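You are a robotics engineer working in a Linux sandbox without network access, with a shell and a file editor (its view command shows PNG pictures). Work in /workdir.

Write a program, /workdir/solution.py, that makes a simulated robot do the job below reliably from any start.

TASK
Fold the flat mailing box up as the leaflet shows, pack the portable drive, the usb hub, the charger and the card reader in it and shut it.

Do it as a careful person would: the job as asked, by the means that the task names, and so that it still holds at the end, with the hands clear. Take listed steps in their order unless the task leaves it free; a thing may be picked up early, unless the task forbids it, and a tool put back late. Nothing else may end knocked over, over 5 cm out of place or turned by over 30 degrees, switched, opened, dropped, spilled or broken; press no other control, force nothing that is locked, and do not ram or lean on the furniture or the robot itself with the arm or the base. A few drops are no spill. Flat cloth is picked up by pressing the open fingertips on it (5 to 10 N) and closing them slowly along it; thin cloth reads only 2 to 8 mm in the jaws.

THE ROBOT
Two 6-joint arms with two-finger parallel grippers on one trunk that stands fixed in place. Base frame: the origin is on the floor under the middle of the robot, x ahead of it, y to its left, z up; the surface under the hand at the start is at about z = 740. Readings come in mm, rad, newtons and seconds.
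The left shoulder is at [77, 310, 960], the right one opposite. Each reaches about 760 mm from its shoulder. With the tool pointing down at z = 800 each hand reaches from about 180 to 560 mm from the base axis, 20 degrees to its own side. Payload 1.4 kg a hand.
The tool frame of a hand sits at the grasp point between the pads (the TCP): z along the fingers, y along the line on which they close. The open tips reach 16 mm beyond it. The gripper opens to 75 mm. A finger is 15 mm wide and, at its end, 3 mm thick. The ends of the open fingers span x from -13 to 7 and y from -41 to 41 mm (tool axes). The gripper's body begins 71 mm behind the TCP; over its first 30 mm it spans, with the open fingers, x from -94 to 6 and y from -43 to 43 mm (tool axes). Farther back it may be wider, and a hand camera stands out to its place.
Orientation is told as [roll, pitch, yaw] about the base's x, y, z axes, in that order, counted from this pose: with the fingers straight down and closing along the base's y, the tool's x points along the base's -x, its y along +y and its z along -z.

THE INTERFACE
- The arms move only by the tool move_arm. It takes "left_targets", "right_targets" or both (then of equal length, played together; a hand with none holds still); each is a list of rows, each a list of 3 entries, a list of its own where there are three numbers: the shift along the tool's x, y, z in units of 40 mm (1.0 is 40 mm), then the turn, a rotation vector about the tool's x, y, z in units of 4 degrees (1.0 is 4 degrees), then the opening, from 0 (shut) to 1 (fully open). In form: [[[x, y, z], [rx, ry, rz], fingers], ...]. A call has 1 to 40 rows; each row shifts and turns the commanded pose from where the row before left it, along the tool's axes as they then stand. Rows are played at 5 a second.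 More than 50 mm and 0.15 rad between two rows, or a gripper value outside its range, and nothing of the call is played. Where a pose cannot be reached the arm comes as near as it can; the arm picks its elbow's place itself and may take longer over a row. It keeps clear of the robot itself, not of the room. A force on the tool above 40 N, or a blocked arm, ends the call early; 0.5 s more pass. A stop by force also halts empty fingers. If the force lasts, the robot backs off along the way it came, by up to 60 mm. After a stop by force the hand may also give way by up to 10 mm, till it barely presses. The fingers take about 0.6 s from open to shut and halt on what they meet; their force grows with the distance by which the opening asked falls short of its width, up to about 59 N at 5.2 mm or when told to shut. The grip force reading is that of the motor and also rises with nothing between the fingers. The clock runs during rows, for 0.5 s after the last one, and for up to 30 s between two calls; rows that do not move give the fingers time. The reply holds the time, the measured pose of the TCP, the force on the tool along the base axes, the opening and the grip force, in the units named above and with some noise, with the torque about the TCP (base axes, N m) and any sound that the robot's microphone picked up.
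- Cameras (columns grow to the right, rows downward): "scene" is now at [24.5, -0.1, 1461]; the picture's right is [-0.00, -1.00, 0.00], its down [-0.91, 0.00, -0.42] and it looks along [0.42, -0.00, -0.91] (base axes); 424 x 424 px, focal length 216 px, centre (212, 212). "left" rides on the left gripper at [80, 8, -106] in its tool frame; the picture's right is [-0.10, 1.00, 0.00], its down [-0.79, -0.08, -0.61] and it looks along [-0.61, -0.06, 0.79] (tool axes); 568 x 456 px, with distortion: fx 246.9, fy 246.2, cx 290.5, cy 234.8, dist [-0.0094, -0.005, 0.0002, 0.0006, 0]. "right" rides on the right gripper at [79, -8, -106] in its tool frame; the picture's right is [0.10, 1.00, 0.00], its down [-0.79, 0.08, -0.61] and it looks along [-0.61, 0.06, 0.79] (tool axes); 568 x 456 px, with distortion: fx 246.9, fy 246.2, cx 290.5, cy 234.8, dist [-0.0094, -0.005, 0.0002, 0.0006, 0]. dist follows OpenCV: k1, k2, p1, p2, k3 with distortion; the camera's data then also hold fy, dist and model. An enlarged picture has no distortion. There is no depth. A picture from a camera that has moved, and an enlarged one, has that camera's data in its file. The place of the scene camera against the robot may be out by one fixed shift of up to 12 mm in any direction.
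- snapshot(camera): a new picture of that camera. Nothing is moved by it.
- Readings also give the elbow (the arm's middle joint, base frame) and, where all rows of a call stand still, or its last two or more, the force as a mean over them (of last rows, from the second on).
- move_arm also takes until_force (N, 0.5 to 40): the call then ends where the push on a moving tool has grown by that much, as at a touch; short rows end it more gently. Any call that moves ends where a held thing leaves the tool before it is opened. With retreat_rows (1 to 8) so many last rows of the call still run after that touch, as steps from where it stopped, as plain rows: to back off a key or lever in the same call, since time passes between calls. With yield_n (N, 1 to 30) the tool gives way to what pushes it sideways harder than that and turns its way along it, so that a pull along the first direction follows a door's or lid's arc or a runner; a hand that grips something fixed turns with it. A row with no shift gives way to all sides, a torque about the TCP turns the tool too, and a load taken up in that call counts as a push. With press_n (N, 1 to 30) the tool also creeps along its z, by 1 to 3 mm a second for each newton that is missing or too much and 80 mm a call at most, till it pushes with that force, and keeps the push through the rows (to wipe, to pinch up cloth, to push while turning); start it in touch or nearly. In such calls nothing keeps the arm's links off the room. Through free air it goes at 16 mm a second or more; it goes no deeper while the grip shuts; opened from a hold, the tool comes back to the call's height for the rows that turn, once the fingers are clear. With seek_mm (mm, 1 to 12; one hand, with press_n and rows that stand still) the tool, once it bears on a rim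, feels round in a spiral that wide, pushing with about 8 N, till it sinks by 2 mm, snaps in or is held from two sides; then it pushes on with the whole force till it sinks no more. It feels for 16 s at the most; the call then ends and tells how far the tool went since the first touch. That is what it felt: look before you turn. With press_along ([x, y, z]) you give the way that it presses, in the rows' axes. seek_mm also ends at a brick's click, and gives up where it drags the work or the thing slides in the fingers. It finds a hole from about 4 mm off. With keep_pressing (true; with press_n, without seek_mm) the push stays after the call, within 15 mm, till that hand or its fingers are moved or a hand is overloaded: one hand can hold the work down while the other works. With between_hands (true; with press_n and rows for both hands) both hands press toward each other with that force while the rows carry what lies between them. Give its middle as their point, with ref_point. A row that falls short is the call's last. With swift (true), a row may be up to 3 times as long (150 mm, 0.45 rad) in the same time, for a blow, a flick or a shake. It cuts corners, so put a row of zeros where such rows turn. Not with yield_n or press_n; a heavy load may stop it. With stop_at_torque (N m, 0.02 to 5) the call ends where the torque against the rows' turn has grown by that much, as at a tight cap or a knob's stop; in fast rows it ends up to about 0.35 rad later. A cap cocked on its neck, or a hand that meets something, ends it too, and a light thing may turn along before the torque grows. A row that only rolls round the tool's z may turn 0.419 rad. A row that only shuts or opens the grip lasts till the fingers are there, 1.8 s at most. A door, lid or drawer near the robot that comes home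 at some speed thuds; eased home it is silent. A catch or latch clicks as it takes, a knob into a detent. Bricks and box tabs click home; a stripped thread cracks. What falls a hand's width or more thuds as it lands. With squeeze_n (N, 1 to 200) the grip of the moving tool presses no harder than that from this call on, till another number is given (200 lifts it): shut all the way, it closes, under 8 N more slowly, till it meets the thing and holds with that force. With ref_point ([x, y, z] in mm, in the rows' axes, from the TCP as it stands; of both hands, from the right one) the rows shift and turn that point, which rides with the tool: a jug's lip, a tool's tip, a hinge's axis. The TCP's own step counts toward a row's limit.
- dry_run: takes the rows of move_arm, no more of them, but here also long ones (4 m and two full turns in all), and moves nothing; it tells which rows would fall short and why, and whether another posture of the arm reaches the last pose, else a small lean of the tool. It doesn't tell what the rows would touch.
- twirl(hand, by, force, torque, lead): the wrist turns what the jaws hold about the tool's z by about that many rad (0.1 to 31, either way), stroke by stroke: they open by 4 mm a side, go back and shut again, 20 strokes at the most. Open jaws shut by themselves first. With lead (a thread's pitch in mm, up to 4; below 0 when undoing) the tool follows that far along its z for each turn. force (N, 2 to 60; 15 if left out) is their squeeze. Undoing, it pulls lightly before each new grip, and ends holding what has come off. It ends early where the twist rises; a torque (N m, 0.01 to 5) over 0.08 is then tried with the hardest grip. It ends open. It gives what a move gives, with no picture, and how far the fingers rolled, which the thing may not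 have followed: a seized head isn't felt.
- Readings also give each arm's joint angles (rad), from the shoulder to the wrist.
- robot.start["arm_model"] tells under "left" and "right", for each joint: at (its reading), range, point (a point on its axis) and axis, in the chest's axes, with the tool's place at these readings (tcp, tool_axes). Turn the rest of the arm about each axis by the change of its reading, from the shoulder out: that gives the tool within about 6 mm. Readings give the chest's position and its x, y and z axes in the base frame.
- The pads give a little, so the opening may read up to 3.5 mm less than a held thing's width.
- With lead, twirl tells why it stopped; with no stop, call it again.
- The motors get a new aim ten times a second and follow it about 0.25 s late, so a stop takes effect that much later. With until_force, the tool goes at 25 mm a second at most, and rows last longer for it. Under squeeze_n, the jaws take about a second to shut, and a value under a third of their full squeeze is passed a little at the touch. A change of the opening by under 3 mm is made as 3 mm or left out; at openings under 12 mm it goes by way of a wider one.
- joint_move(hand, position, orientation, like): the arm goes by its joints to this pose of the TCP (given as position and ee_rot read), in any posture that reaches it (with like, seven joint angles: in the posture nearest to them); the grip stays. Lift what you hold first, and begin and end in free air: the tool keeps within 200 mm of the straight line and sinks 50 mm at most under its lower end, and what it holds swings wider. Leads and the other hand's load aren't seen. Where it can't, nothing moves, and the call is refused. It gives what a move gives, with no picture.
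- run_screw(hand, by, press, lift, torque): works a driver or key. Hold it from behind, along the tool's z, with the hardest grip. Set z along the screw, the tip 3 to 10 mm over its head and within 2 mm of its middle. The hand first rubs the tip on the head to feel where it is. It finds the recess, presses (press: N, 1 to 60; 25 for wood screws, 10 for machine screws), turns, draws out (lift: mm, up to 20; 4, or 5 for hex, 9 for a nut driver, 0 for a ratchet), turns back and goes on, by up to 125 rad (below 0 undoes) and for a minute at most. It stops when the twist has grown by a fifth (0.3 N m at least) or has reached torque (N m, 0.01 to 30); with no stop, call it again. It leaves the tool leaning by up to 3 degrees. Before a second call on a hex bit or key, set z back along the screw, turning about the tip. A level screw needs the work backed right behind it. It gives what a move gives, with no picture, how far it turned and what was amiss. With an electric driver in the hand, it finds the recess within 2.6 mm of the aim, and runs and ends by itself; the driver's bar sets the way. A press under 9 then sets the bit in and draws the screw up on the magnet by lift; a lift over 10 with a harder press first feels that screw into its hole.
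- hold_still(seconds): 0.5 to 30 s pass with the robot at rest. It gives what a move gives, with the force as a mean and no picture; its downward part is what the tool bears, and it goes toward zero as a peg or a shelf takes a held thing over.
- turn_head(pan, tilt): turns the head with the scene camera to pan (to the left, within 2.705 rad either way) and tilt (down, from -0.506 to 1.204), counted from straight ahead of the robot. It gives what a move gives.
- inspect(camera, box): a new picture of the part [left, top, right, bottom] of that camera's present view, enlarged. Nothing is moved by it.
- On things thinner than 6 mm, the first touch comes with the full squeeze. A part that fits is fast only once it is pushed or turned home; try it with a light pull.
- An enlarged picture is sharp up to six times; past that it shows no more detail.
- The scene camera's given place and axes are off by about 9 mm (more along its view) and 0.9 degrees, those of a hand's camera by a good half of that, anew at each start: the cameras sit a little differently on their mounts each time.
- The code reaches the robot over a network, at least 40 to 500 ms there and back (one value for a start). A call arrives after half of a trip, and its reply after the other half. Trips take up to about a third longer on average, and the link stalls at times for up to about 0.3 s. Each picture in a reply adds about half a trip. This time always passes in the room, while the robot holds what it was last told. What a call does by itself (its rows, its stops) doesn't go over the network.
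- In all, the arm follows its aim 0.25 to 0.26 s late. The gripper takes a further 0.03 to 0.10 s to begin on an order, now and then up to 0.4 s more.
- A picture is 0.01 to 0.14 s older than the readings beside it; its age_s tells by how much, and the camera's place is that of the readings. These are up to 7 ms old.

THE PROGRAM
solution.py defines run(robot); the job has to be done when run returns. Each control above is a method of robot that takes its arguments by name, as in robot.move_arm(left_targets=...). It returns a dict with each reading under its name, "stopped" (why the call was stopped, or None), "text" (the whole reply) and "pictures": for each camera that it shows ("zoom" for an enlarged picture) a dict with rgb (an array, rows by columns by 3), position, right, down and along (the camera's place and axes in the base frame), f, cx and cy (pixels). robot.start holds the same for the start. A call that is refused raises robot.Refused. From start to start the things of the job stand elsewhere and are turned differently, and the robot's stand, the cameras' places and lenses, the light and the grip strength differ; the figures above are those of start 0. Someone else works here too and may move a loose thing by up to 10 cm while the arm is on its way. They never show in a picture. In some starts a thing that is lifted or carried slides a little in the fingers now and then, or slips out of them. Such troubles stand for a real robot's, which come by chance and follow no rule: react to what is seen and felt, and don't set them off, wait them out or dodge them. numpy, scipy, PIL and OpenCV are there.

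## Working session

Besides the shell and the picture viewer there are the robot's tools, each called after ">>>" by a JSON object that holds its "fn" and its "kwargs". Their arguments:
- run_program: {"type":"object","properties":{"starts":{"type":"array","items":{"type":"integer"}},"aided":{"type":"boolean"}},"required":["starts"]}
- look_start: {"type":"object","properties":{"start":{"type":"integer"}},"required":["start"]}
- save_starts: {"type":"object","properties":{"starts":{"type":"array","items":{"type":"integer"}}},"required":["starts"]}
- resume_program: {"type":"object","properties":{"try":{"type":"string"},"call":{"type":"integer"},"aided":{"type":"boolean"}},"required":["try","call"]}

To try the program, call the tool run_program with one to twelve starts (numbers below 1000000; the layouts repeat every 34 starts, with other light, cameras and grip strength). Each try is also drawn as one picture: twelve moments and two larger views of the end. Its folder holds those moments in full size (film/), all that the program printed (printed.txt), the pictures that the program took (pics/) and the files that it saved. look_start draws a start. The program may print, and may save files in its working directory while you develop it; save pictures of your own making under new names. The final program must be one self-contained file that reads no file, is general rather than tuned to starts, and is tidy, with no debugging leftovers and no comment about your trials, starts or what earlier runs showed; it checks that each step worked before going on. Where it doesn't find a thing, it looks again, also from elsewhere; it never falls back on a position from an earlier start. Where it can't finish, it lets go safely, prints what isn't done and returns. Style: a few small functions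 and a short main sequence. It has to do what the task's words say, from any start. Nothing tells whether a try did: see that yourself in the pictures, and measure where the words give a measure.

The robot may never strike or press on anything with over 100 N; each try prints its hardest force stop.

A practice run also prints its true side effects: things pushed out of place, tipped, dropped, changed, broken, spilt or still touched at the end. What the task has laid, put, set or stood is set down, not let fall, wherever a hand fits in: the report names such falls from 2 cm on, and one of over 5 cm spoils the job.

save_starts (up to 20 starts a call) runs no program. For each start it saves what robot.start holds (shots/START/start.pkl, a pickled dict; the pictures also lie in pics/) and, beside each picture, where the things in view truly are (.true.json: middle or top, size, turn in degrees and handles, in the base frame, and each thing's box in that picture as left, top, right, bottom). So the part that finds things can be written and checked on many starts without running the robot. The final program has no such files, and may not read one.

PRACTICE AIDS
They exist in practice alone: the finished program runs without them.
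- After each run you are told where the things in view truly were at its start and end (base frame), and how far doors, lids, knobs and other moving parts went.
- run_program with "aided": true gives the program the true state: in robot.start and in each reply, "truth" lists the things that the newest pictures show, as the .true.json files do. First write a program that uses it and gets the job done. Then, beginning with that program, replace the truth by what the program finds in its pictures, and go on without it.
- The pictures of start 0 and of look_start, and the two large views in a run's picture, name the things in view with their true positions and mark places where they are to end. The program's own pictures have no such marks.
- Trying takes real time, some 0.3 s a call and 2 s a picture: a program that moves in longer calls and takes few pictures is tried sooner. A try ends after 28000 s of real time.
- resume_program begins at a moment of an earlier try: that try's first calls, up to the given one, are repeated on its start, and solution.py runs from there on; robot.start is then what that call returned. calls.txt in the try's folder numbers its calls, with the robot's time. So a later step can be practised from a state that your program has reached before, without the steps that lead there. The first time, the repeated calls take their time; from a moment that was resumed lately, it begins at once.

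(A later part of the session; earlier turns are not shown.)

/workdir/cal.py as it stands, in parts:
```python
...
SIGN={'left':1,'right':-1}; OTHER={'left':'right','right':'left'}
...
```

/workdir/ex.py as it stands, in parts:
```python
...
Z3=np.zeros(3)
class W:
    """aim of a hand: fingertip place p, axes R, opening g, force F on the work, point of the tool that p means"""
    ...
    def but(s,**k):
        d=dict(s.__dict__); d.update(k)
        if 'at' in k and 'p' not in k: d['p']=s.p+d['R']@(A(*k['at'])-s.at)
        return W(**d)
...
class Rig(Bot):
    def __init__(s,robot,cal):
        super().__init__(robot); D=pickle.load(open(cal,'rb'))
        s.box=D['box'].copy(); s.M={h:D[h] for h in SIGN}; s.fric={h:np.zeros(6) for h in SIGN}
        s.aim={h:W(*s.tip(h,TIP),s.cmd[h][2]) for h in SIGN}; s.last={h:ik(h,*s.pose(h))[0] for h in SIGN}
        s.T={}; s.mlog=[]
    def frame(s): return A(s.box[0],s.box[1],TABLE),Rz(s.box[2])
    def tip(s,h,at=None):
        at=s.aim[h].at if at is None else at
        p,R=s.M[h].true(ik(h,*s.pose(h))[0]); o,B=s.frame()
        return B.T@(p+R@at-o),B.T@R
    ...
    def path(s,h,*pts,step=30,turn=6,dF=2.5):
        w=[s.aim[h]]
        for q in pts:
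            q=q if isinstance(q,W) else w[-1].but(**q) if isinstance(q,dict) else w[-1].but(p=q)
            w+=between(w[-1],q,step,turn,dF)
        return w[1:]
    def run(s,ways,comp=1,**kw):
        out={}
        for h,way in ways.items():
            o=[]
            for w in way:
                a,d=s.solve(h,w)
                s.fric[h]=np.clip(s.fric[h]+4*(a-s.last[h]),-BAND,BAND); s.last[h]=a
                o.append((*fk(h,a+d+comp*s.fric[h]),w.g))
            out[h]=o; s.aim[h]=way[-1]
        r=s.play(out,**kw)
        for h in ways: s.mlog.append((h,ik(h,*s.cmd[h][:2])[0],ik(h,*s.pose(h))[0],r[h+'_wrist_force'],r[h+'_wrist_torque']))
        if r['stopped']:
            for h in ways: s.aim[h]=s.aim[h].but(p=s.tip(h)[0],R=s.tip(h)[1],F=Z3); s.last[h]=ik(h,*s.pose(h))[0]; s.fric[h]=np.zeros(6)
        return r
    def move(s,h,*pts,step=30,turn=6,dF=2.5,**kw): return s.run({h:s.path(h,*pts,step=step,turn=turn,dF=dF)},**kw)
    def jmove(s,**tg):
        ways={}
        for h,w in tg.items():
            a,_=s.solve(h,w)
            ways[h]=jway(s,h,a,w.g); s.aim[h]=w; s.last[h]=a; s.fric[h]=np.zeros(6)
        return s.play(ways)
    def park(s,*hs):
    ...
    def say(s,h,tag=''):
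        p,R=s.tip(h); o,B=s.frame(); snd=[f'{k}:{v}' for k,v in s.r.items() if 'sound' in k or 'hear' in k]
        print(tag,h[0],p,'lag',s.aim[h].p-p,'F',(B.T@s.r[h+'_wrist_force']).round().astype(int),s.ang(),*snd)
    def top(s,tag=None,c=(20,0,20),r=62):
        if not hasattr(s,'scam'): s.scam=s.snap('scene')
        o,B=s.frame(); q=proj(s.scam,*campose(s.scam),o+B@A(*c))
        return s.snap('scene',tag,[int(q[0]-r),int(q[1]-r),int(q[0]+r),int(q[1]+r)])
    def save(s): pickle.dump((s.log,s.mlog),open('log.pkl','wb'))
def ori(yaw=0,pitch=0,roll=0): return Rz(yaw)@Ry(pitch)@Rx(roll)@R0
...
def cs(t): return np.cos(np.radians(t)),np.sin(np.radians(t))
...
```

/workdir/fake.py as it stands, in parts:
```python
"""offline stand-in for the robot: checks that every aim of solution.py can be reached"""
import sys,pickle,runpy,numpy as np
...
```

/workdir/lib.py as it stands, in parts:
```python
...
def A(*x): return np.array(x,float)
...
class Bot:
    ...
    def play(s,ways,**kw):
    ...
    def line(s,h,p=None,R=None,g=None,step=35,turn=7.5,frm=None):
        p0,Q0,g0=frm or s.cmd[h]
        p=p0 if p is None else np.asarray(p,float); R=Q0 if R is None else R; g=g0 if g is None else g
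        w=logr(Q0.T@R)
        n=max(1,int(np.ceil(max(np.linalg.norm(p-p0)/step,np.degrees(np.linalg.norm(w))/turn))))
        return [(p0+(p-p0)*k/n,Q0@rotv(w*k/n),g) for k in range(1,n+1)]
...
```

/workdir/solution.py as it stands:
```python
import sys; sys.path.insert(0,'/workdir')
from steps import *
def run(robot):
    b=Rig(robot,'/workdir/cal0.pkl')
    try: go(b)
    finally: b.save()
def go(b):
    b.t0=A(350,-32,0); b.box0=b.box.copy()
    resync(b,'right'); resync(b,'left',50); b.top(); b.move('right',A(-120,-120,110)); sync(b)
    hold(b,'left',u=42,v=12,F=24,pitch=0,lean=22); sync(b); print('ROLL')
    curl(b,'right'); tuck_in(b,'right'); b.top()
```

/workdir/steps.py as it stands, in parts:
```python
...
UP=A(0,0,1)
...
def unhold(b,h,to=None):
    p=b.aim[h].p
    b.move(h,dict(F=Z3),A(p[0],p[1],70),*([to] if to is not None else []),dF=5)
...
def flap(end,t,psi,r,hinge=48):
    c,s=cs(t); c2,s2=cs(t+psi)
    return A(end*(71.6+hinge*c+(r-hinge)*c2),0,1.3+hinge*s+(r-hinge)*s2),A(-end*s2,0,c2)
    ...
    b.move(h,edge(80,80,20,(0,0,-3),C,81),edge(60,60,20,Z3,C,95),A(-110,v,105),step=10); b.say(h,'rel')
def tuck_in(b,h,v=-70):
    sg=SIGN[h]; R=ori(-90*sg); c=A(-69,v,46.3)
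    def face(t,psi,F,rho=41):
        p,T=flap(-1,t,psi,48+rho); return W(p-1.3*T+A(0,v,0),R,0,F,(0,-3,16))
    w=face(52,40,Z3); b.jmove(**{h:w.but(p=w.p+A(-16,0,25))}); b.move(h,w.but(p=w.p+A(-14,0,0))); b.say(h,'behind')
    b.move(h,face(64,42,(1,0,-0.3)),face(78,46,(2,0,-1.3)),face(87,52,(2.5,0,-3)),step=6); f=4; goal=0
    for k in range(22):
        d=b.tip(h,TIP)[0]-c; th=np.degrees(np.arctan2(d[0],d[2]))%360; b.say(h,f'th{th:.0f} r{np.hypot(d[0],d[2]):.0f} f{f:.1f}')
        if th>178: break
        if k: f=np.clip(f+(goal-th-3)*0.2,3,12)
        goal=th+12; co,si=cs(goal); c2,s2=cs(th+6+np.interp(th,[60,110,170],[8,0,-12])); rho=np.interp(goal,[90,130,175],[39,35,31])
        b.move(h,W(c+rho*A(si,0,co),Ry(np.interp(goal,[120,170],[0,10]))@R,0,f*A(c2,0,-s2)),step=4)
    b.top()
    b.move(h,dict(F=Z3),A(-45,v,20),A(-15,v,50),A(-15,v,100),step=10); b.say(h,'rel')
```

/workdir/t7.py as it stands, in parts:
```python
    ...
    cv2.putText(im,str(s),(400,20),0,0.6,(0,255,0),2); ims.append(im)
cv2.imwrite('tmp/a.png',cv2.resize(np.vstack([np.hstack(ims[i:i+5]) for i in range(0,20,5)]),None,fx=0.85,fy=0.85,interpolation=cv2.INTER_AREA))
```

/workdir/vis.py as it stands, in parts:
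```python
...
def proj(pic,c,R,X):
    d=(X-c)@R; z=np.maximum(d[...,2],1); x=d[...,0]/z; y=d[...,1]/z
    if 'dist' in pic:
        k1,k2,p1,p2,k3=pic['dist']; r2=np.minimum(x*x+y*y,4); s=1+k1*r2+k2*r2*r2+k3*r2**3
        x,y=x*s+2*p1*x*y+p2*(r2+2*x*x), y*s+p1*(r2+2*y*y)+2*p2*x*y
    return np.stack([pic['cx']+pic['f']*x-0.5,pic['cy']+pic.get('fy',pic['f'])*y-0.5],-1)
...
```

>>> {"fn": "resume_program", "kwargs": {"try": "runs/026_start0", "call": 139, "aided": true}}

```text
start 0: the program ran to its end; ended at 385 s after 42 calls; force stops 0; side effects: parcel is still touched; picture: runs/032_start0/film.png
truly, at the start (base frame, mm): flat mailing box middle [350.0, -32.0, 741.0], turned -90.0 degrees; portable drive middle [295.0, 263.0, 748.0], turned -107.0 degrees; flat mailing box inside top [352.0, -32.0, 743.0], turned -90.0 degrees; usb hub middle [529.0, 177.0, 749.0], turned -27.0 degrees; charger middle [278.0, -281.0, 750.0], turned 28.0 degrees; card reader middle [498.0, -258.0, 748.0], turned -143.0 degrees; key brush middle [245.0, 445.0, 781.0], turned -90.0 degrees; lens pen middle [245.0, 505.0, 773.0], turned -90.0 degrees; flat mailing box right side middle [350.0, -156.0, 741.0], turned to 0.0 degrees (shut 90.0, open 0.0); flat mailing box right front ear middle [253.0, -156.0, 741.0], turned to -0.0 degrees (shut 90.0, open 0.0); air bulb middle [245.0, 385.0, 784.0], turned -90.0 degrees; flat mailing box front wall middle [256.0, -32.0, 741.0], turned to -0.0 degrees (shut 90.0, open 0.0); flat mailing box wall top middle [230.0, -32.0, 741.0], turned to -0.0 degrees (shut 90.0, open 0.0); flat mailing box inner wall middle [205.0, -32.0, 741.0], turned to 0.0 degrees (shut 90.0, open 0.0); flat mailing box right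 back ear middle [444.0, -156.0, 741.0], turned to 0.0 degrees (shut 90.0, open 0.0); flat mailing box back wall middle [445.0, -32.0, 741.0], turned to -0.0 degrees (shut 90.0, open 0.0)
truly, at the end (base frame, mm): flat mailing box middle [352.0, -28.0, 741.0], turned -93.0 degrees; portable drive middle [295.0, 263.0, 748.0], turned -107.0 degrees; flat mailing box inside top [354.0, -28.0, 743.0], turned -93.0 degrees; usb hub middle [529.0, 177.0, 749.0], turned -27.0 degrees; charger middle [278.0, -281.0, 750.0], turned 28.0 degrees; card reader middle [498.0, -258.0, 748.0], turned -143.0 degrees; flat mailing box back wall middle [446.0, -33.0, 741.0], turned to 0.2 degrees (shut 90.0, open 0.0); flat mailing box left back ear middle [423.0, 47.0, 766.0], turned to 92.2 degrees (shut 90.0, open 0.0); flat mailing box left side middle [357.0, 75.0, 764.0], turned to 84.5 degrees (shut 90.0, open 0.0); flat mailing box right side middle [347.0, -133.0, 764.0], turned to 81.8 degrees (shut 90.0, open 0.0); flat mailing box right back ear middle [415.0, -111.0, 767.0], turned to 92.2 degrees (shut 90.0, open 0.0); flat mailing box right front ear middle [276.0, -102.0, 768.0], turned to 81.3 degrees (shut 90.0, open 0.0); flat mailing box inner wall middle [274.0, -25.0, 797.0], turned to 33.5 degrees (shut 90.0, open 0.0); flat mailing box left front ear middle [284.0, 50.0, 767.0], turned to 83.3 degrees (shut 90.0, open 0.0); flat mailing box front wall middle [267.0, -24.0, 760.0], turned to 53.2 degrees (shut 90.0, open 0.0); flat mailing box wall top middle [255.0, -24.0, 781.0], turned to 57.4 degrees (shut 90.0, open 0.0)
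truly, parts that move: flat mailing box right side turns from 90 (shut) to 0 (open) degrees: 0 at the start, 0 to 91.5 on the way, 81.8 at the end; flat mailing box right front ear turns from 90 (shut) to 0 (open) degrees: -0 at the start, -0 to 112.1 on the way, 81.3 at the end; flat mailing box front wall turns from 90 (shut) to 0 (open) degrees: -0 at the start, -0 to 94.1 on the way, 53.2 at the end; flat mailing box wall top turns from 90 (shut) to 0 (open) degrees: -0 at the start, -0.3 to 99.1 on the way, 57.4 at the end; flat mailing box inner wall turns from 90 (shut) to 0 (open) degrees: 0 at the start, 0 to 60.3 on the way, 33.5 at the end; flat mailing box right back ear turns from 90 (shut) to 0 (open) degrees: 0 at the start, 0 to 92.2 on the way, 92.2 at the end; flat mailing box back wall turns from 90 (shut) to 0 (open) degrees: -0 at the start, -0 to 0.2 on the way, 0.2 at the end; flat mailing box left side turns from 90 (shut) to 0 (open) degrees: 82.5 at the start, 79.2 to 91.7 on the way, 84.5 at the end
LBE=92 LFE=110 LS=84 RBE=92 RFE=110 RS=84 WT=64 | 352,-28,741 y-2 t0
th89 r36 f7.6 r [-32.9 -70.3  46.8] lag [ 2.7  0.3 -1.6] F [-1  1  9] FW=91 IW=19 LBE=92 LFE=109 LS=88 RBE=92 RFE=109 RS=88 WT=75 | 352,-28,741 y-2 t0
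th108 r34 f7.5 r [-36.7 -69.3  36. ] lag [ 4.9 -0.7  2.9] F [0 0 4] FW=91 IW=17 LBE=92 LFE=94 LS=92 RBE=92 RFE=94 RS=92 WT=96 | 352,-28,741 y-2 t0
th124 r32 f5.6 r [-42.2 -70.1  28.2] lag [4.6 0.1 0.3] F [1 0 7] FW=91 IW=31 LBE=92 LFE=92 LS=92 RBE=92 RFE=92 RS=92 WT=99 | 352,-28,741 y-2 t0
th127 r32 f4.1 r [-43.2 -70.5  27.1] lag [-1.9  0.5 -5.6] F [ 2 -1  7] FW=91 IW=34 LBE=92 LFE=91 LS=92 RBE=92 RFE=91 RS=92 WT=99 | 352,-28,741 y-2 t0
th133 r32 f5.4 r [-45.9 -70.2  24.6] lag [-0.4  0.2 -4. ] F [3 0 5] FW=91 IW=41 LBE=92 LFE=91 LS=92 RBE=92 RFE=90 RS=92 WT=99 | 352,-28,741 y-2 t0
th143 r32 f5.9 r [-49.6 -70.4  20.8] lag [-0.2  0.4 -2.1] F [3 0 5] FW=90 IW=51 LBE=92 LFE=90 LS=92 RBE=92 RFE=90 RS=92 WT=99 | 352,-28,741 y-2 t0
th148 r33 f5.8 r [-51.6 -70.2  18.7] lag [-3.4  0.2 -2.1] F [ 4 -1  5] FW=90 IW=56 LBE=92 LFE=90 LS=92 RBE=92 RFE=90 RS=92 WT=99 | 352,-28,741 y-2 t0
th149 r32 f6.6 r [-52.4 -70.1  18.8] lag [-5.4  0.1 -2.9] F [6 0 5] FW=90 IW=57 LBE=92 LFE=90 LS=92 RBE=92 RFE=90 RS=92 WT=99 | 352,-28,741 y-2 t0
th150 r32 f8.1 r [-53.1 -70.6  18.6] lag [-5.4  0.6 -2.8] F [ 7 -1  6] FW=90 IW=57 LBE=92 LFE=90 LS=92 RBE=92 RFE=90 RS=92 WT=98 | 352,-28,741 y-2 t0
th151 r31 f9.7 r [-54.  -70.4  18.7] lag [-5.1  0.4 -3. ] F [ 7 -1  7] FW=90 IW=58 LBE=92 LFE=90 LS=92 RBE=92 RFE=90 RS=92 WT=98 | 352,-28,741 y-2 t0
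th153 r31 f11.2 r [-54.8 -70.9  18.4] lag [-5.1  0.9 -2.8] F [ 9 -1  8] FW=89 IW=59 LBE=92 LFE=90 LS=92 RBE=92 RFE=90 RS=92 WT=98 | 352,-28,741 y-2 t0
th155 r31 f12.0 r [-55.9 -70.5  18.3] lag [-4.8  0.5 -2.8] F [10 -1  8] FW=89 IW=60 LBE=92 LFE=90 LS=92 RBE=92 RFE=90 RS=92 WT=98 | 352,-28,741 y-2 t0
th156 r31 f12.0 r [-56.3 -70.7  18.3] lag [-5.6  0.7 -2.9] F [8 1 9] FW=89 IW=60 LBE=92 LFE=90 LS=92 RBE=92 RFE=90 RS=92 WT=98 | 352,-28,741 y-3 t0
th156 r31 f12.0 r [-56.4 -70.7  18.3] lag [-5.8  0.7 -2.9] F [10  0  8] FW=89 IW=60 LBE=92 LFE=90 LS=92 RBE=92 RFE=90 RS=92 WT=98 | 352,-28,741 y-3 t0
th156 r31 f12.0 r [-56.5 -70.8  18.3] lag [-5.8  0.8 -2.9] F [10 -1  9] FW=89 IW=60 LBE=92 LFE=90 LS=92 RBE=92 RFE=90 RS=92 WT=98 | 352,-28,741 y-3 t0
TEXT ['the right forearm leant on something, up to 7 N']
rel r [-12.3 -73.5 100.9] lag [-2.7  3.5 -0.9] F [ 0  0 -1] FW=53 IW=34 LBE=92 LFE=83 LS=84 RBE=92 RFE=81 RS=82 WT=57 | 352,-28,741 y-3 t0
```

```bash
cd /workdir; python3 - <<'E'
s=open('ex.py').read()
s=s.replace("    def save(s): pickle.dump((s.log,s.mlog),open('log.pkl','wb'))",
"""    def save(s): pickle.dump((s.log,s.mlog),open('log.pkl','wb')); pickle.dump(s.states,open('states.pkl','wb'))
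    def keep(s): s.states[round(s.r['t'],1)]=copy.deepcopy({k:v for k,v in s.__dict__.items() if k in('box','box0','t0','fric','aim','last','cmd')})
    def load(s,run):
        S=pickle.load(open(f'/workdir/runs/{run}/states.pkl','rb')); t=max(t for t in S if t<=s.r['t']+0.1); s.__dict__.update(S[t])""")
s=s.replace("s.T={}; s.mlog=[]","s.T={}; s.mlog=[]; s.states={}")
s=s.replace("s.fric[h]=np.zeros(6)\n        return r","s.fric[h]=np.zeros(6)\n        s.keep(); return r")
s=s.replace("        return s.play(ways)","        s.play(ways); s.keep()")
s="import copy\n"+s
open('ex.py','w').write(s)
s=open('steps.py').read()
s=s[:s.index('def tuck_in')]
s+='''def tuck_in(b,h,v=-70,g=50):
    sg=SIGN[h]; R=ori(-90*sg); c=A(-69,v,46.3); at=A(0,-g/2-1.5,16)
    def face(t,psi,F,rho=41):
        p,T=flap(-1,t,psi,48+rho); return W(p-2.8*T+A(0,v,0),R,g/75,F,at)
    w=face(52,40,Z3); b.jmove(**{h:w.but(p=w.p+A(-16,0,25))}); b.move(h,w.but(p=w.p+A(-14,0,0))); b.say(h,'behind')
    b.move(h,face(64,42,(1,0,-0.3)),face(78,46,(2,0,-1.3)),face(87,52,(2.5,0,-3)),step=6); f=4; goal=0
    for k in range(16):
        d=b.tip(h)[0]-c; th=np.degrees(np.arctan2(d[0],d[2]))%360; b.say(h,f'th{th:.0f} r{np.hypot(d[0],d[2]):.0f} f{f:.1f}')
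        if th>142: break
        if k: f=np.clip(f+(goal-th-3)*0.2,5,12)
        goal=th+12; co,si=cs(goal); c2,s2=cs(th+6+np.interp(th,[60,110,140],[8,0,0])); rho=np.interp(goal,[90,130,175],[39,36,34])
        b.move(h,W(c+rho*A(si,0,co),R,g/75,f*A(c2,0,-s2),at),step=4)
def squeeze(b,h):
    p=b.tip(h)[0]
    b.move(h,dict(p=p,F=(-7,0,0))); b.say(h,'level')
    for g in (40,30,24,20,16,12,8,4):
        b.move(h,dict(g=g/75,at=(0,-g/2-1.5,16),p=b.aim[h].p,F=(-np.clip((g-20)*0.5,0,7),0,0)),step=3); b.say(h,f"{g} o{b.r[h+'_opening']} f{b.r[h+'_finger_force']}")
    b.move(h,dict(g=0.4),dict(g=0.4),dict(g=0.4)); b.say(h,'open'); b.move(h,b.aim[h].p+70*UP); b.say(h,'rel')
'''
open('steps.py','w').write(s)
s=open('solution.py').read()
s=s.replace("tuck_in(b,'right'); b.top()","tuck_in(b,'right'); squeeze(b,'right'); b.top()")
open('solution.py','w').write(s)
E
python3 fake.py
```

```text
ROLL
ok 56.80000000000001
```

>>> {"fn": "resume_program", "kwargs": {"try": "runs/026_start0", "call": 139, "aided": true}}

```text
start 0: the program ran to its end; ended at 383 s after 37 calls; force stops 0; side effects: parcel is still touched; picture: runs/033_start0/film.png
truly, at the start (base frame, mm): flat mailing box middle [350.0, -32.0, 741.0], turned -90.0 degrees; portable drive middle [295.0, 263.0, 748.0], turned -107.0 degrees; flat mailing box inside top [352.0, -32.0, 743.0], turned -90.0 degrees; usb hub middle [529.0, 177.0, 749.0], turned -27.0 degrees; charger middle [278.0, -281.0, 750.0], turned 28.0 degrees; card reader middle [498.0, -258.0, 748.0], turned -143.0 degrees; key brush middle [245.0, 445.0, 781.0], turned -90.0 degrees; lens pen middle [245.0, 505.0, 773.0], turned -90.0 degrees; flat mailing box right side middle [350.0, -156.0, 741.0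], turned to 0.0 degrees (shut 90.0, open 0.0); flat mailing box right front ear middle [253.0, -156.0, 741.0], turned to -0.0 degrees (shut 90.0, open 0.0); air bulb middle [245.0, 385.0, 784.0], turned -90.0 degrees; flat mailing box front wall middle [256.0, -32.0, 741.0], turned to -0.0 degrees (shut 90.0, open 0.0); flat mailing box wall top middle [230.0, -32.0, 741.0], turned to -0.0 degrees (shut 90.0, open 0.0); flat mailing box inner wall middle [205.0, -32.0, 741.0], turned to 0.0 degrees (shut 90.0, open 0.0); flat mailing box right back ear middle [444.0, -156.0, 741.0], turned to 0.0 degrees (shut 90.0, open 0.0); flat mailing box back wall middle [445.0, -32.0, 741.0], turned to -0.0 degrees (shut 90.0, open 0.0)
truly, at the end (base frame, mm): flat mailing box middle [353.0, -29.0, 741.0], turned -92.0 degrees; portable drive middle [295.0, 263.0, 748.0], turned -107.0 degrees; flat mailing box inside top [355.0, -30.0, 743.0], turned -92.0 degrees; usb hub middle [529.0, 177.0, 749.0], turned -27.0 degrees; charger middle [278.0, -281.0, 750.0], turned 28.0 degrees; card reader middle [498.0, -258.0, 748.0], turned -143.0 degrees; flat mailing box back wall middle [448.0, -33.0, 742.0], turned to 0.3 degrees (shut 90.0, open 0.0); flat mailing box left back ear middle [424.0, 46.0, 766.0], turned to 92.2 degrees (shut 90.0, open 0.0); flat mailing box right front ear middle [278.0, -103.0, 767.0], turned to 82.0 degrees (shut 90.0, open 0.0); flat mailing box inner wall middle [277.0, -26.0, 790.0], turned to 54.6 degrees (shut 90.0, open 0.0); flat mailing box left side middle [358.0, 74.0, 764.0], turned to 84.6 degrees (shut 90.0, open 0.0); flat mailing box right back ear middle [417.0, -111.0, 767.0], turned to 92.0 degrees (shut 90.0, open 0.0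); flat mailing box wall top middle [255.0, -26.0, 780.0], turned to 56.1 degrees (shut 90.0, open 0.0); flat mailing box right side middle [349.0, -134.0, 764.0], turned to 83.1 degrees (shut 90.0, open 0.0); flat mailing box front wall middle [268.0, -26.0, 759.0], turned to 52.1 degrees (shut 90.0, open 0.0); flat mailing box left front ear middle [285.0, 49.0, 767.0], turned to 83.1 degrees (shut 90.0, open 0.0)
truly, parts that move: flat mailing box right side turns from 90 (shut) to 0 (open) degrees: 0 at the start, 0 to 90.5 on the way, 83.1 at the end; flat mailing box right front ear turns from 90 (shut) to 0 (open) degrees: -0 at the start, -0 to 112.9 on the way, 82 at the end; flat mailing box front wall turns from 90 (shut) to 0 (open) degrees: -0 at the start, -0 to 93 on the way, 52.1 at the end; flat mailing box wall top turns from 90 (shut) to 0 (open) degrees: -0 at the start, -0.3 to 98.6 on the way, 56.1 at the end; flat mailing box inner wall turns from 90 (shut) to 0 (open) degrees: 0 at the start, 0 to 81.2 on the way, 54.6 at the end; flat mailing box right back ear turns from 90 (shut) to 0 (open) degrees: 0 at the start, 0 to 92.2 on the way, 92 at the end; flat mailing box back wall turns from 90 (shut) to 0 (open) degrees: -0 at the start, -0 to 0.4 on the way, 0.3 at the end; flat mailing box left side turns from 90 (shut) to 0 (open) degrees: 82.5 at the start, 80.9 to 90.5 on the way, 84.6 at the end
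2,-28,741 y-2 t0
th83 r40 f5.0 r [-29.5 -70.6  50.9] lag [-0.8  0.6  0.2] F [0 0 5] FW=91 IW=14 LBE=92 LFE=99 LS=86 RBE=92 RFE=99 RS=86 WT=74 | 352,-28,741 y-2 t0
th95 r39 f5.0 r [-30.6 -70.1  43. ] lag [ 0.1  0.1 -0.3] F [-1  1  6] FW=91 IW=13 LBE=92 LFE=98 LS=89 RBE=92 RFE=98 RS=89 WT=85 | 352,-28,741 y-2 t0
th108 r37 f5.0 r [-33.9 -69.9  34.6] lag [ 1.1 -0.1  0.7] F [2 0 6] FW=90 IW=14 LBE=92 LFE=93 LS=90 RBE=92 RFE=93 RS=90 WT=98 | 352,-28,741 y-2 t0
th120 r36 f5.0 r [-37.8 -70.5  28.2] lag [ 0.5  0.5 -0.5] F [2 0 7] FW=90 IW=26 LBE=92 LFE=92 LS=90 RBE=92 RFE=92 RS=90 WT=98 | 352,-28,741 y-2 t0
th134 r35 f5.0 r [-43.4 -70.7  21.9] lag [1.  0.7 0.3] F [ 3 -1  6] FW=91 IW=40 LBE=92 LFE=91 LS=90 RBE=92 RFE=91 RS=90 WT=99 | 352,-28,741 y-2 t0
th149 r35 f5.0 r [-51.1 -70.9  16.8] lag [2.1 0.9 0.4] F [ 5 -1  6] FW=90 IW=56 LBE=92 LFE=90 LS=90 RBE=92 RFE=90 RS=90 WT=98 | 352,-28,741 y-2 t0
level r [-52.6 -71.1  16.9] lag [ 1.5  0.2 -0.2] F [7 1 0] FW=90 IW=58 LBE=92 LFE=90 LS=90 RBE=92 RFE=90 RS=90 WT=98 | 352,-28,741 y-2 t0
40 o40.8 f2.5 r [-54.8 -71.3  17.3] lag [ 3.7  0.4 -0.6] F [4 2 1] FW=89 IW=61 LBE=92 LFE=90 LS=90 RBE=92 RFE=90 RS=90 WT=97 | 352,-28,741 y-3 t0
30 o30.0 f1.7 r [-54.6 -70.8  18.8] lag [ 3.5 -0.1 -2.1] F [3 0 0] FW=88 IW=60 LBE=92 LFE=90 LS=90 RBE=92 RFE=90 RS=90 WT=97 | 351,-28,741 y-3 t0
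24 o24.3 f1.6 r [-51.1 -70.9  19.8] lag [ 0.   0.1 -3.1] F [0 0 4] FW=88 IW=56 LBE=92 LFE=90 LS=90 RBE=92 RFE=90 RS=90 WT=97 | 351,-28,741 y-3 t0
20 o19.8 f22.0 r [-52.6 -70.7  19.8] lag [ 1.5 -0.2 -3.1] F [-2  0  2] FW=89 IW=63 LBE=92 LFE=90 LS=90 RBE=92 RFE=90 RS=90 WT=96 | 351,-28,741 y-3 t0
16 o19.2 f31.7 r [-54.2 -70.9  19.8] lag [ 3.1 -0.  -3.1] F [-4 -2  4] FW=90 IW=68 LBE=92 LFE=90 LS=89 RBE=92 RFE=90 RS=89 WT=91 | 351,-28,741 y-3 t0
12 o18.0 f56.9 r [-56.  -71.3  20. ] lag [ 4.9  0.4 -3.2] F [-6 -2  4] FW=90 IW=75 LBE=92 LFE=90 LS=89 RBE=92 RFE=90 RS=89 WT=86 | 351,-28,741 y-3 t0
8 o17.7 f55.2 r [-57.5 -71.7  20. ] lag [ 6.4  0.9 -3.2] F [-6 -2  3] FW=90 IW=77 LBE=92 LFE=90 LS=89 RBE=92 RFE=90 RS=89 WT=84 | 352,-28,741 y-3 t0
4 o17.4 f51.8 r [-58.8 -72.5  19.8] lag [ 7.7  1.6 -3.1] F [-7 -1  3] FW=91 IW=81 LBE=92 LFE=91 LS=89 RBE=92 RFE=91 RS=89 WT=82 | 352,-29,741 y-3 t0
open r [-58.7 -72.4  20.9] lag [ 7.6  1.5 -4.2] F [1 0 1] FW=87 IW=81 LBE=92 LFE=89 LS=88 RBE=92 RFE=89 RS=88 WT=70 | 353,-29,741 y-2 t0
rel r [-49.7 -70.6  89.3] lag [-1.4 -0.3 -2.5] F [ 0  0 -1] FW=52 IW=55 LBE=92 LFE=83 LS=85 RBE=92 RFE=82 RS=83 WT=56 | 353,-29,741 y-2 t0
```

```bash
cd /workdir; tail -16 runs/033_start0/calls.txt; python3 - <<'E'
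s=open('steps.py').read()
s=s[:s.index('def squeeze')]
s+='''def squeeze(b,h):
    p=b.tip(h)[0]; v=b.aim[h].p[1]
    b.move(h,dict(p=A(-46,v,7),F=(-2.5,0,-5)),step=3); b.say(h,'low')
    b.move(h,dict(p=A(-46,v,6),F=(-5,0,0)),step=3); b.say(h,'level')
    for g in (40,32):
        b.move(h,dict(g=g/75,at=(0,-g/2-1.5,16),p=b.aim[h].p,F=(-np.clip((g-20)*0.5,0,5),0,0)),step=3); b.say(h,f"{g} o{b.r[h+'_opening']} f{b.r[h+'_finger_force']}")
    for k in range(8):
        o=b.r[h+'_opening']; b.move(h,dict(g=0,at=(0,0,16),p=A(-73+min(o,24)/2,v,7),F=Z3),step=3); b.say(h,f"o{b.r[h+'_opening']} f{b.r[h+'_finger_force']}")
    b.move(h,dict(g=0.4),dict(g=0.4),dict(g=0.4)); b.say(h,'open'); b.move(h,b.aim[h].p+70*UP); b.say(h,'rel')
'''
open('steps.py','w').write(s)
E
cat > solution.py <<'E'
import sys; sys.path.insert(0,'/workdir')
from steps import *
def run(robot):
    b=Rig(robot,'/workdir/cal0.pkl')
    try: go(b)
    finally: b.save()
def go(b):
    b.load('033_start0'); squeeze(b,'right'); b.top()
E
```

```text
161 363.8 s move_arm
162 365.1 s move_arm
163 366.2 s move_arm
164 367.5 s move_arm
165 368.8 s move_arm
166 369.9 s move_arm
167 371.0 s move_arm
168 372.1 s move_arm
169 373.0 s move_arm
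170 374.4 s move_arm
171 375.9 s move_arm
172 376.8 s move_arm
173 377.7 s move_arm
174 380.1 s move_arm
175 382.2 s move_arm
176 382.4 s inspect
```

>>> {"fn": "resume_program", "kwargs": {"try": "runs/033_start0", "call": 164, "aided": true}}

```text
start 0: the program ran to its end; ended at 384 s after 16 calls; force stops 0; side effects: parcel is still touched; picture: runs/034_start0/film.png
truly, at the start (base frame, mm): flat mailing box middle [350.0, -32.0, 741.0], turned -90.0 degrees; portable drive middle [295.0, 263.0, 748.0], turned -107.0 degrees; flat mailing box inside top [352.0, -32.0, 743.0], turned -90.0 degrees; usb hub middle [529.0, 177.0, 749.0], turned -27.0 degrees; charger middle [278.0, -281.0, 750.0], turned 28.0 degrees; card reader middle [498.0, -258.0, 748.0], turned -143.0 degrees; key brush middle [245.0, 445.0, 781.0], turned -90.0 degrees; lens pen middle [245.0, 505.0, 773.0], turned -90.0 degrees; flat mailing box right side middle [350.0, -156.0, 741.0], turned to 0.0 degrees (shut 90.0, open 0.0); flat mailing box right front ear middle [253.0, -156.0, 741.0], turned to -0.0 degrees (shut 90.0, open 0.0); air bulb middle [245.0, 385.0, 784.0], turned -90.0 degrees; flat mailing box front wall middle [256.0, -32.0, 741.0], turned to -0.0 degrees (shut 90.0, open 0.0); flat mailing box wall top middle [230.0, -32.0, 741.0], turned to -0.0 degrees (shut 90.0, open 0.0); flat mailing box inner wall middle [205.0, -32.0, 741.0], turned to 0.0 degrees (shut 90.0, open 0.0); flat mailing box right back ear middle [444.0, -156.0, 741.0], turned to 0.0 degrees (shut 90.0, open 0.0); flat mailing box back wall middle [445.0, -32.0, 741.0], turned to -0.0 degrees (shut 90.0, open 0.0)
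truly, at the end (base frame, mm): flat mailing box middle [352.0, -29.0, 741.0], turned -93.0 degrees; portable drive middle [295.0, 263.0, 748.0], turned -107.0 degrees; flat mailing box inside top [354.0, -29.0, 743.0], turned -93.0 degrees; usb hub middle [529.0, 177.0, 749.0], turned -27.0 degrees; charger middle [278.0, -281.0, 750.0], turned 28.0 degrees; card reader middle [498.0, -258.0, 748.0], turned -143.0 degrees; flat mailing box back wall middle [446.0, -33.0, 742.0], turned to 0.3 degrees (shut 90.0, open 0.0); flat mailing box left back ear middle [423.0, 46.0, 765.0], turned to 92.2 degrees (shut 90.0, open 0.0); flat mailing box right front ear middle [278.0, -100.0, 766.0], turned to 84.5 degrees (shut 90.0, open 0.0); flat mailing box inner wall middle [277.0, -25.0, 788.0], turned to 62.5 degrees (shut 90.0, open 0.0); flat mailing box left side middle [357.0, 74.0, 764.0], turned to 86.2 degrees (shut 90.0, open 0.0); flat mailing box wall top middle [255.0, -24.0, 781.0], turned to 53.6 degrees (shut 90.0, open 0.0); flat mailing box right back ear middle [416.0, -109.0, 765.0], turned to 92.0 degrees (shut 90.0, open 0.0); flat mailing box right side middle [348.0, -132.0, 764.0], turned to 86.2 degrees (shut 90.0, open 0.0); flat mailing box front wall middle [267.0, -25.0, 760.0], turned to 53.0 degrees (shut 90.0, open 0.0); flat mailing box left front ear middle [285.0, 49.0, 766.0], turned to 84.5 degrees (shut 90.0, open 0.0)
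truly, parts that move: flat mailing box right side turns from 90 (shut) to 0 (open) degrees: 0 at the start, 0 to 90.5 on the way, 86.2 at the end; flat mailing box right front ear turns from 90 (shut) to 0 (open) degrees: -0 at the start, -0 to 112.9 on the way, 84.5 at the end; flat mailing box front wall turns from 90 (shut) to 0 (open) degrees: -0 at the start, -0 to 93 on the way, 53 at the end; flat mailing box wall top turns from 90 (shut) to 0 (open) degrees: -0 at the start, -0.3 to 98.6 on the way, 53.6 at the end; flat mailing box inner wall turns from 90 (shut) to 0 (open) degrees: 0 at the start, 0 to 112.3 on the way, 62.5 at the end; flat mailing box right back ear turns from 90 (shut) to 0 (open) degrees: 0 at the start, 0 to 92.2 on the way, 92 at the end; flat mailing box back wall turns from 90 (shut) to 0 (open) degrees: -0 at the start, -0 to 0.3 on the way, 0.3 at the end; flat mailing box left side turns from 90 (shut) to 0 (open) degrees: 82.5 at the start, 80.9 to 90.5 on the way, 86.2 at the end
low r [-46.7 -71.2   7.2] lag [ 0.7  1.2 -0.2] F [2 0 5] FW=90 IW=57 LBE=92 LFE=90 LS=90 RBE=92 RFE=90 RS=90 WT=98 | 352,-28,741 y-2 t0
level r [-47.2 -71.4   7.4] lag [ 1.2  1.4 -1.4] F [4 1 4] FW=90 IW=58 LBE=92 LFE=90 LS=90 RBE=92 RFE=90 RS=90 WT=98 | 352,-28,741 y-2 t0
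40 o40.2 f2.0 r [-49.2 -71.4   7.6] lag [ 3.2  1.4 -1.6] F [3 0 2] FW=89 IW=61 LBE=92 LFE=90 LS=90 RBE=92 RFE=90 RS=90 WT=97 | 352,-28,741 y-3 t0
32 o32.4 f1.5 r [-50.3 -71.    7.9] lag [ 4.3  1.  -1.9] F [2 1 3] FW=89 IW=61 LBE=92 LFE=90 LS=90 RBE=92 RFE=90 RS=90 WT=97 | 351,-28,741 y-3 t0
o8.4 f59.0 r [-67.1 -71.8   9. ] lag [ 6.1  1.8 -2. ] F [-2  1  3] FW=90 IW=111 LBE=92 LFE=90 LS=88 RBE=92 RFE=90 RS=88 WT=69 | 352,-29,741 y-3 t0
o8.4 f59.7 r [-69.  -70.4   9.4] lag [ 0.2  0.4 -2.4] F [2 2 1] FW=90 IW=112 LBE=92 LFE=90 LS=88 RBE=92 RFE=90 RS=88 WT=68 | 352,-29,741 y-3 t0
o8.4 f58.9 r [-69.  -70.4   9.4] lag [ 0.2  0.4 -2.4] F [2 1 1] FW=90 IW=112 LBE=92 LFE=90 LS=88 RBE=92 RFE=90 RS=88 WT=68 | 352,-29,741 y-3 t0
o8.4 f59.0 r [-69.  -70.4   9.4] lag [ 0.2  0.4 -2.4] F [2 2 3] FW=90 IW=112 LBE=92 LFE=90 LS=88 RBE=92 RFE=90 RS=88 WT=68 | 352,-29,741 y-3 t0
o8.4 f59.1 r [-69.  -70.4   9.4] lag [ 0.2  0.4 -2.4] F [2 2 2] FW=90 IW=112 LBE=92 LFE=90 LS=88 RBE=92 RFE=90 RS=88 WT=68 | 352,-29,741 y-3 t0
o8.4 f58.5 r [-69.  -70.4   9.4] lag [ 0.2  0.4 -2.4] F [1 1 0] FW=90 IW=112 LBE=92 LFE=90 LS=88 RBE=92 RFE=90 RS=88 WT=68 | 352,-29,741 y-3 t0
o8.4 f59.3 r [-69.  -70.4   9.4] lag [ 0.2  0.4 -2.4] F [1 1 1] FW=90 IW=112 LBE=92 LFE=90 LS=88 RBE=92 RFE=90 RS=88 WT=68 | 352,-29,741 y-3 t0
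o8.4 f59.4 r [-69.  -70.4   9.4] lag [ 0.2  0.4 -2.4] F [2 1 1] FW=90 IW=112 LBE=92 LFE=90 LS=88 RBE=92 RFE=90 RS=88 WT=68 | 352,-29,741 y-3 t0
open r [-66.7 -69.7   8.9] lag [-2.1 -0.3 -1.9] F [2 0 0] FW=88 IW=93 LBE=92 LFE=89 LS=88 RBE=92 RFE=89 RS=88 WT=69 | 352,-29,741 y-3 t0
rel r [-66.2 -70.8  78.8] lag [-2.6  0.8 -1.8] F [-1  0 -2] FW=53 IW=62 LBE=92 LFE=85 LS=86 RBE=92 RFE=84 RS=86 WT=54 | 352,-29,741 y-3 t0
```

```bash
cd /workdir; tail -18 runs/034_start0/calls.txt | head -8; cat > solution.py <<'E'
import sys; sys.path.insert(0,'/workdir')
from steps import *
def run(robot):
    b=Rig(robot,'/workdir/cal0.pkl')
    try: go(b)
    finally: b.save()
def go(b):
    b.load('034_start0'); h='right'
    for f in (30,18,10,6,3):
        for k in range(2):
            b.move(h,dict(g=0),squeeze_n=f); b.say(h,f"{f} o{b.r[h+'_opening']} f{b.r[h+'_finger_force']}")
    b.move(h,dict(g=0.4),dict(g=0.4),dict(g=0.4),squeeze_n=200); b.say(h,'open'); b.move(h,b.aim[h].p+70*UP); b.say(h,'rel')
    b.top()
E
```

```text
163 366.2 s move_arm
164 367.5 s move_arm
165 369.1 s move_arm
166 370.4 s move_arm
167 371.5 s move_arm
168 372.6 s move_arm
169 373.8 s move_arm
170 375.1 s move_arm
```

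>>> {"fn": "resume_program", "kwargs": {"try": "runs/034_start0", "call": 170, "aided": true}}

```text
start 0: the program ran to its end; ended at 390 s after 14 calls; force stops 0; side effects: parcel is still touched; picture: runs/035_start0/film.png
truly, at the start (base frame, mm): flat mailing box middle [350.0, -32.0, 741.0], turned -90.0 degrees; portable drive middle [295.0, 263.0, 748.0], turned -107.0 degrees; flat mailing box inside top [352.0, -32.0, 743.0], turned -90.0 degrees; usb hub middle [529.0, 177.0, 749.0], turned -27.0 degrees; charger middle [278.0, -281.0, 750.0], turned 28.0 degrees; card reader middle [498.0, -258.0, 748.0], turned -143.0 degrees; key brush middle [245.0, 445.0, 781.0], turned -90.0 degrees; lens pen middle [245.0, 505.0, 773.0], turned -90.0 degrees; flat mailing box right side middle [350.0, -156.0, 741.0], turned to 0.0 degrees (shut 90.0, open 0.0); flat mailing box right front ear middle [253.0, -156.0, 741.0], turned to -0.0 degrees (shut 90.0, open 0.0); air bulb middle [245.0, 385.0, 784.0], turned -90.0 degrees; flat mailing box front wall middle [256.0, -32.0, 741.0], turned to -0.0 degrees (shut 90.0, open 0.0); flat mailing box wall top middle [230.0, -32.0, 741.0], turned to -0.0 degrees (shut 90.0, open 0.0); flat mailing box inner wall middle [205.0, -32.0, 741.0], turned to 0.0 degrees (shut 90.0, open 0.0); flat mailing box right back ear middle [444.0, -156.0, 741.0], turned to 0.0 degrees (shut 90.0, open 0.0); flat mailing box back wall middle [445.0, -32.0, 741.0], turned to -0.0 degrees (shut 90.0, open 0.0)
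truly, at the end (base frame, mm): flat mailing box middle [352.0, -29.0, 741.0], turned -93.0 degrees; portable drive middle [295.0, 263.0, 748.0], turned -107.0 degrees; flat mailing box inside top [354.0, -29.0, 743.0], turned -93.0 degrees; usb hub middle [529.0, 177.0, 749.0], turned -27.0 degrees; charger middle [278.0, -281.0, 750.0], turned 28.0 degrees; card reader middle [498.0, -258.0, 748.0], turned -143.0 degrees; flat mailing box back wall middle [446.0, -33.0, 741.0], turned to 0.3 degrees (shut 90.0, open 0.0); flat mailing box left back ear middle [423.0, 46.0, 765.0], turned to 92.2 degrees (shut 90.0, open 0.0); flat mailing box right front ear middle [278.0, -100.0, 766.0], turned to 84.7 degrees (shut 90.0, open 0.0); flat mailing box inner wall middle [277.0, -25.0, 788.0], turned to 63.1 degrees (shut 90.0, open 0.0); flat mailing box left side middle [357.0, 74.0, 764.0], turned to 86.5 degrees (shut 90.0, open 0.0); flat mailing box wall top middle [255.0, -24.0, 781.0], turned to 53.5 degrees (shut 90.0, open 0.0); flat mailing box right back ear middle [416.0, -109.0, 765.0], turned to 92.0 degrees (shut 90.0, open 0.0); flat mailing box right side middle [347.0, -132.0, 764.0], turned to 86.5 degrees (shut 90.0, open 0.0); flat mailing box front wall middle [267.0, -25.0, 760.0], turned to 53.1 degrees (shut 90.0, open 0.0); flat mailing box left front ear middle [285.0, 49.0, 766.0], turned to 84.7 degrees (shut 90.0, open 0.0)
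truly, parts that move: flat mailing box right side turns from 90 (shut) to 0 (open) degrees: 0 at the start, 0 to 90.5 on the way, 86.5 at the end; flat mailing box right front ear turns from 90 (shut) to 0 (open) degrees: -0 at the start, -0 to 84.7 on the way, 84.7 at the end; flat mailing box front wall turns from 90 (shut) to 0 (open) degrees: -0 at the start, -0 to 90.5 on the way, 53.1 at the end; flat mailing box wall top turns from 90 (shut) to 0 (open) degrees: -0 at the start, -0 to 98.5 on the way, 53.5 at the end; flat mailing box inner wall turns from 90 (shut) to 0 (open) degrees: 0 at the start, 0 to 112.3 on the way, 63.1 at the end; flat mailing box right back ear turns from 90 (shut) to 0 (open) degrees: 0 at the start, 0 to 92.2 on the way, 92 at the end; flat mailing box back wall turns from 90 (shut) to 0 (open) degrees: -0 at the start, -0 to 0.3 on the way, 0.3 at the end; flat mailing box left back ear turns from 90 (shut) to 0 (open) degrees: 92.2 at the start, 92.2 to 92.2 on the way, 92.2 at the end
30 o8.7 f31.5 r [-69.  -70.4   9.3] lag [ 0.2  0.4 -2.3] F [2 1 1] FW=90 IW=112 LBE=92 LS=88 RBE=92 RS=88 WT=68 | 352,-29,741 y-3 t0
30 o8.7 f31.6 r [-69.  -70.4   9.3] lag [ 0.2  0.4 -2.3] F [2 1 1] FW=90 IW=112 LBE=92 LS=88 RBE=92 RS=88 WT=68 | 352,-29,741 y-3 t0
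18 o8.7 f19.3 r [-69.  -70.5   9.3] lag [ 0.2  0.5 -2.3] F [1 0 0] FW=90 IW=112 LBE=92 LS=88 RBE=92 RS=88 WT=68 | 352,-29,741 y-3 t0
18 o8.7 f19.0 r [-69.  -70.5   9.3] lag [ 0.2  0.5 -2.3] F [0 0 1] FW=90 IW=112 LBE=92 LS=88 RBE=92 RS=88 WT=68 | 352,-29,741 y-3 t0
10 o9.0 f12.3 r [-69.  -70.5   9.3] lag [ 0.2  0.5 -2.3] F [1 0 0] FW=90 IW=112 LBE=92 LS=88 RBE=92 RS=88 WT=68 | 352,-29,741 y-3 t0
10 o9.0 f12.6 r [-69.  -70.5   9.3] lag [ 0.2  0.5 -2.3] F [1 1 1] FW=90 IW=112 LBE=92 LS=88 RBE=92 RS=88 WT=68 | 352,-29,741 y-3 t0
6 o9.3 f6.7 r [-69.  -70.5   9.3] lag [ 0.2  0.5 -2.3] F [2 0 1] FW=90 IW=112 LBE=92 LS=88 RBE=92 RS=88 WT=68 | 352,-29,741 y-3 t0
6 o9.3 f6.9 r [-69.  -70.5   9.3] lag [ 0.2  0.5 -2.3] F [2 0 1] FW=90 IW=112 LBE=92 LS=88 RBE=92 RS=88 WT=68 | 352,-29,741 y-3 t0
3 o9.3 f6.2 r [-69.  -70.5   9.3] lag [ 0.2  0.5 -2.3] F [ 1  1 -1] FW=90 IW=112 LBE=92 LS=88 RBE=92 RS=88 WT=68 | 352,-29,741 y-3 t0
3 o9.3 f6.7 r [-69.  -70.5   9.3] lag [ 0.2  0.5 -2.3] F [0 0 0] FW=90 IW=112 LBE=92 LS=88 RBE=92 RS=88 WT=68 | 352,-29,741 y-3 t0
open r [-67.  -70.    9.1] lag [-1.8  0.  -2.1] F [ 2 -1  1] FW=88 IW=93 LBE=92 LS=88 RBE=92 RS=88 WT=69 | 352,-29,741 y-3 t0
rel r [-68.7 -69.8  77.7] lag [-0.1 -0.2 -0.7] F [0 0 0] FW=53 IW=63 LBE=92 LS=86 RBE=92 RS=86 WT=54 | 352,-29,741 y-3 t0
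```

```bash
cd /workdir; cat > t8.py <<'E'
from cal import *
import sys
D=pickle.load(open('runs/007_start0/cal.pkl','rb')); box=D['box']
best=[]
for h in ('left','right'):
    for v in D[h][0]:
        c,R=v['cam']; X=Rz(box[2])@A(-110,50*SIGN[h],0)+A(box[0],box[1],742.6); q=proj(v['pic'],c,R,X)
        if 60<q[0]<500 and 40<q[1]<300: best.append((np.linalg.norm(c-X),h,v))
best.sort(key=lambda t:t[0]); ims=[]
for d,h,v in best[:4]:
    u,w=np.meshgrid(np.arange(-180,-50,0.2),np.arange(0,110,0.2)*SIGN[h],indexing='ij')
    X=np.stack([u,w,0*u],-1)@Rz(box[2]).T+A(box[0],box[1],742.6); q=proj(v['pic'],*v['cam'],X).astype(np.float32)
    im=cv2.remap(v['pic']['rgb'],q[...,0],q[...,1],cv2.INTER_CUBIC)[...,::-1].copy()
    for uu in range(-180,-50,10): cv2.line(im,(0,(uu+180)*5),(12,(uu+180)*5),(0,255,255)); cv2.putText(im,str(uu),(14,(uu+180)*5+4),0,0.35,(0,255,255))
    ims.append(im); print(d,h)
cv2.imwrite('tmp/a.png',np.hstack(ims[:3]))
E
python3 t8.py
```

```text
190.54501967559372 right
221.32611989076997 left
223.6548133014032 left
237.66503204921096 left
```

View /workdir/tmp/a.png

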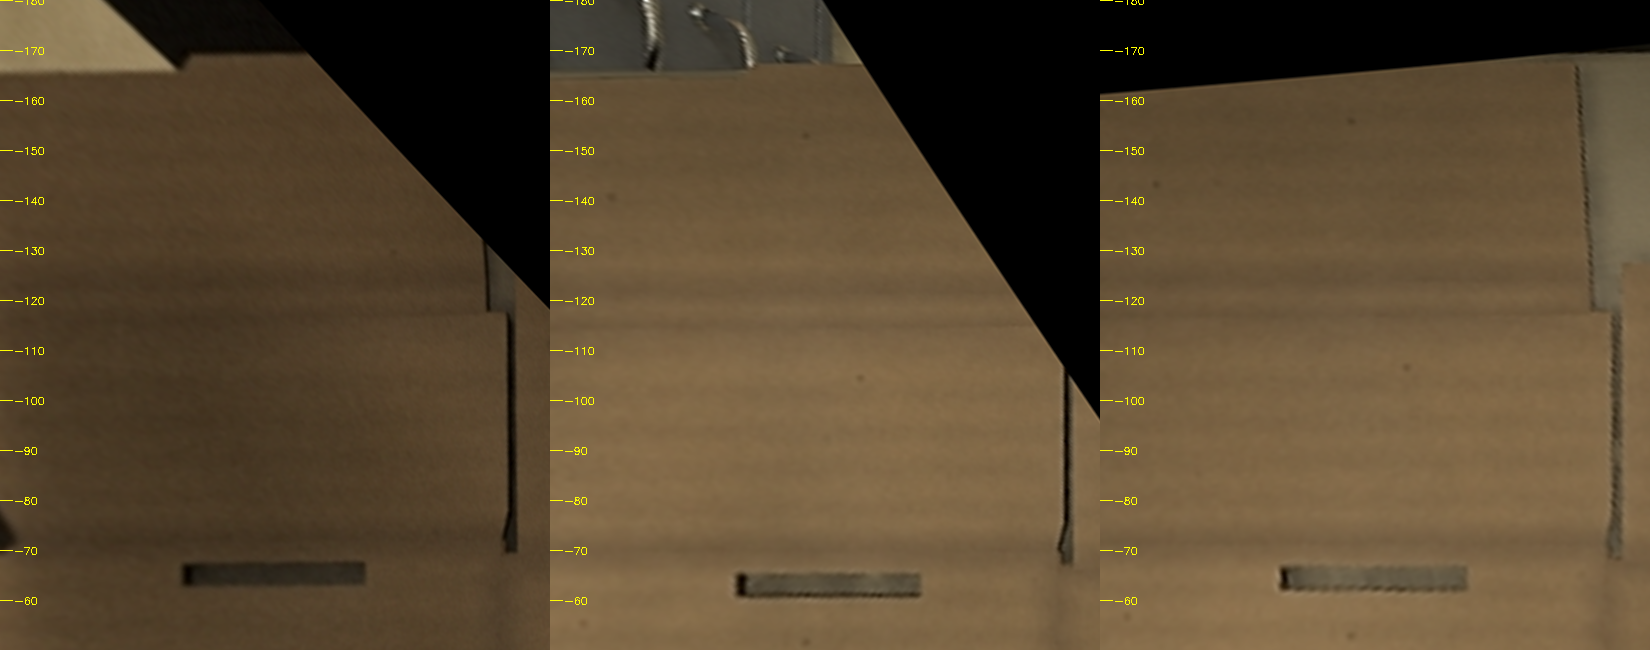

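```bash
cd /workdir; cat > solution.py <<'E'
import sys; sys.path.insert(0,'/workdir')
from steps import *
def run(robot):
    b=Rig(robot,'/workdir/cal0.pkl')
    try: go(b)
    finally: b.save()
def go(b):
    b.load('034_start0'); h='right'; o='left'
    b.move(h,dict(g=0,F=(0,0,-5)),squeeze_n=14); b.say(h,f"o{b.r[h+'_opening']} f{b.r[h+'_finger_force']}")
    unhold(b,o); b.say(o,'up')
    b.move(o,W((-67,60,70),Rx(-20)@ori(0,0),0),A(-67,60,52)); b.say(o,'over')
    for f in (4,8,12,16,20,25):
        b.move(o,dict(p=A(-67,60,48),F=(0,0,-f))); b.say(o,f)
    b.top()
    b.move(o,dict(F=Z3),A(-67,80,80),A(0,130,110),dF=5)
    b.move(h,dict(g=0.4,F=Z3),dict(g=0.4),dict(g=0.4),squeeze_n=200); b.say(h,'open'); b.move(h,b.aim[h].p+70*UP); b.say(h,'rel')
    b.top()
E
```

```text
(no output)
```

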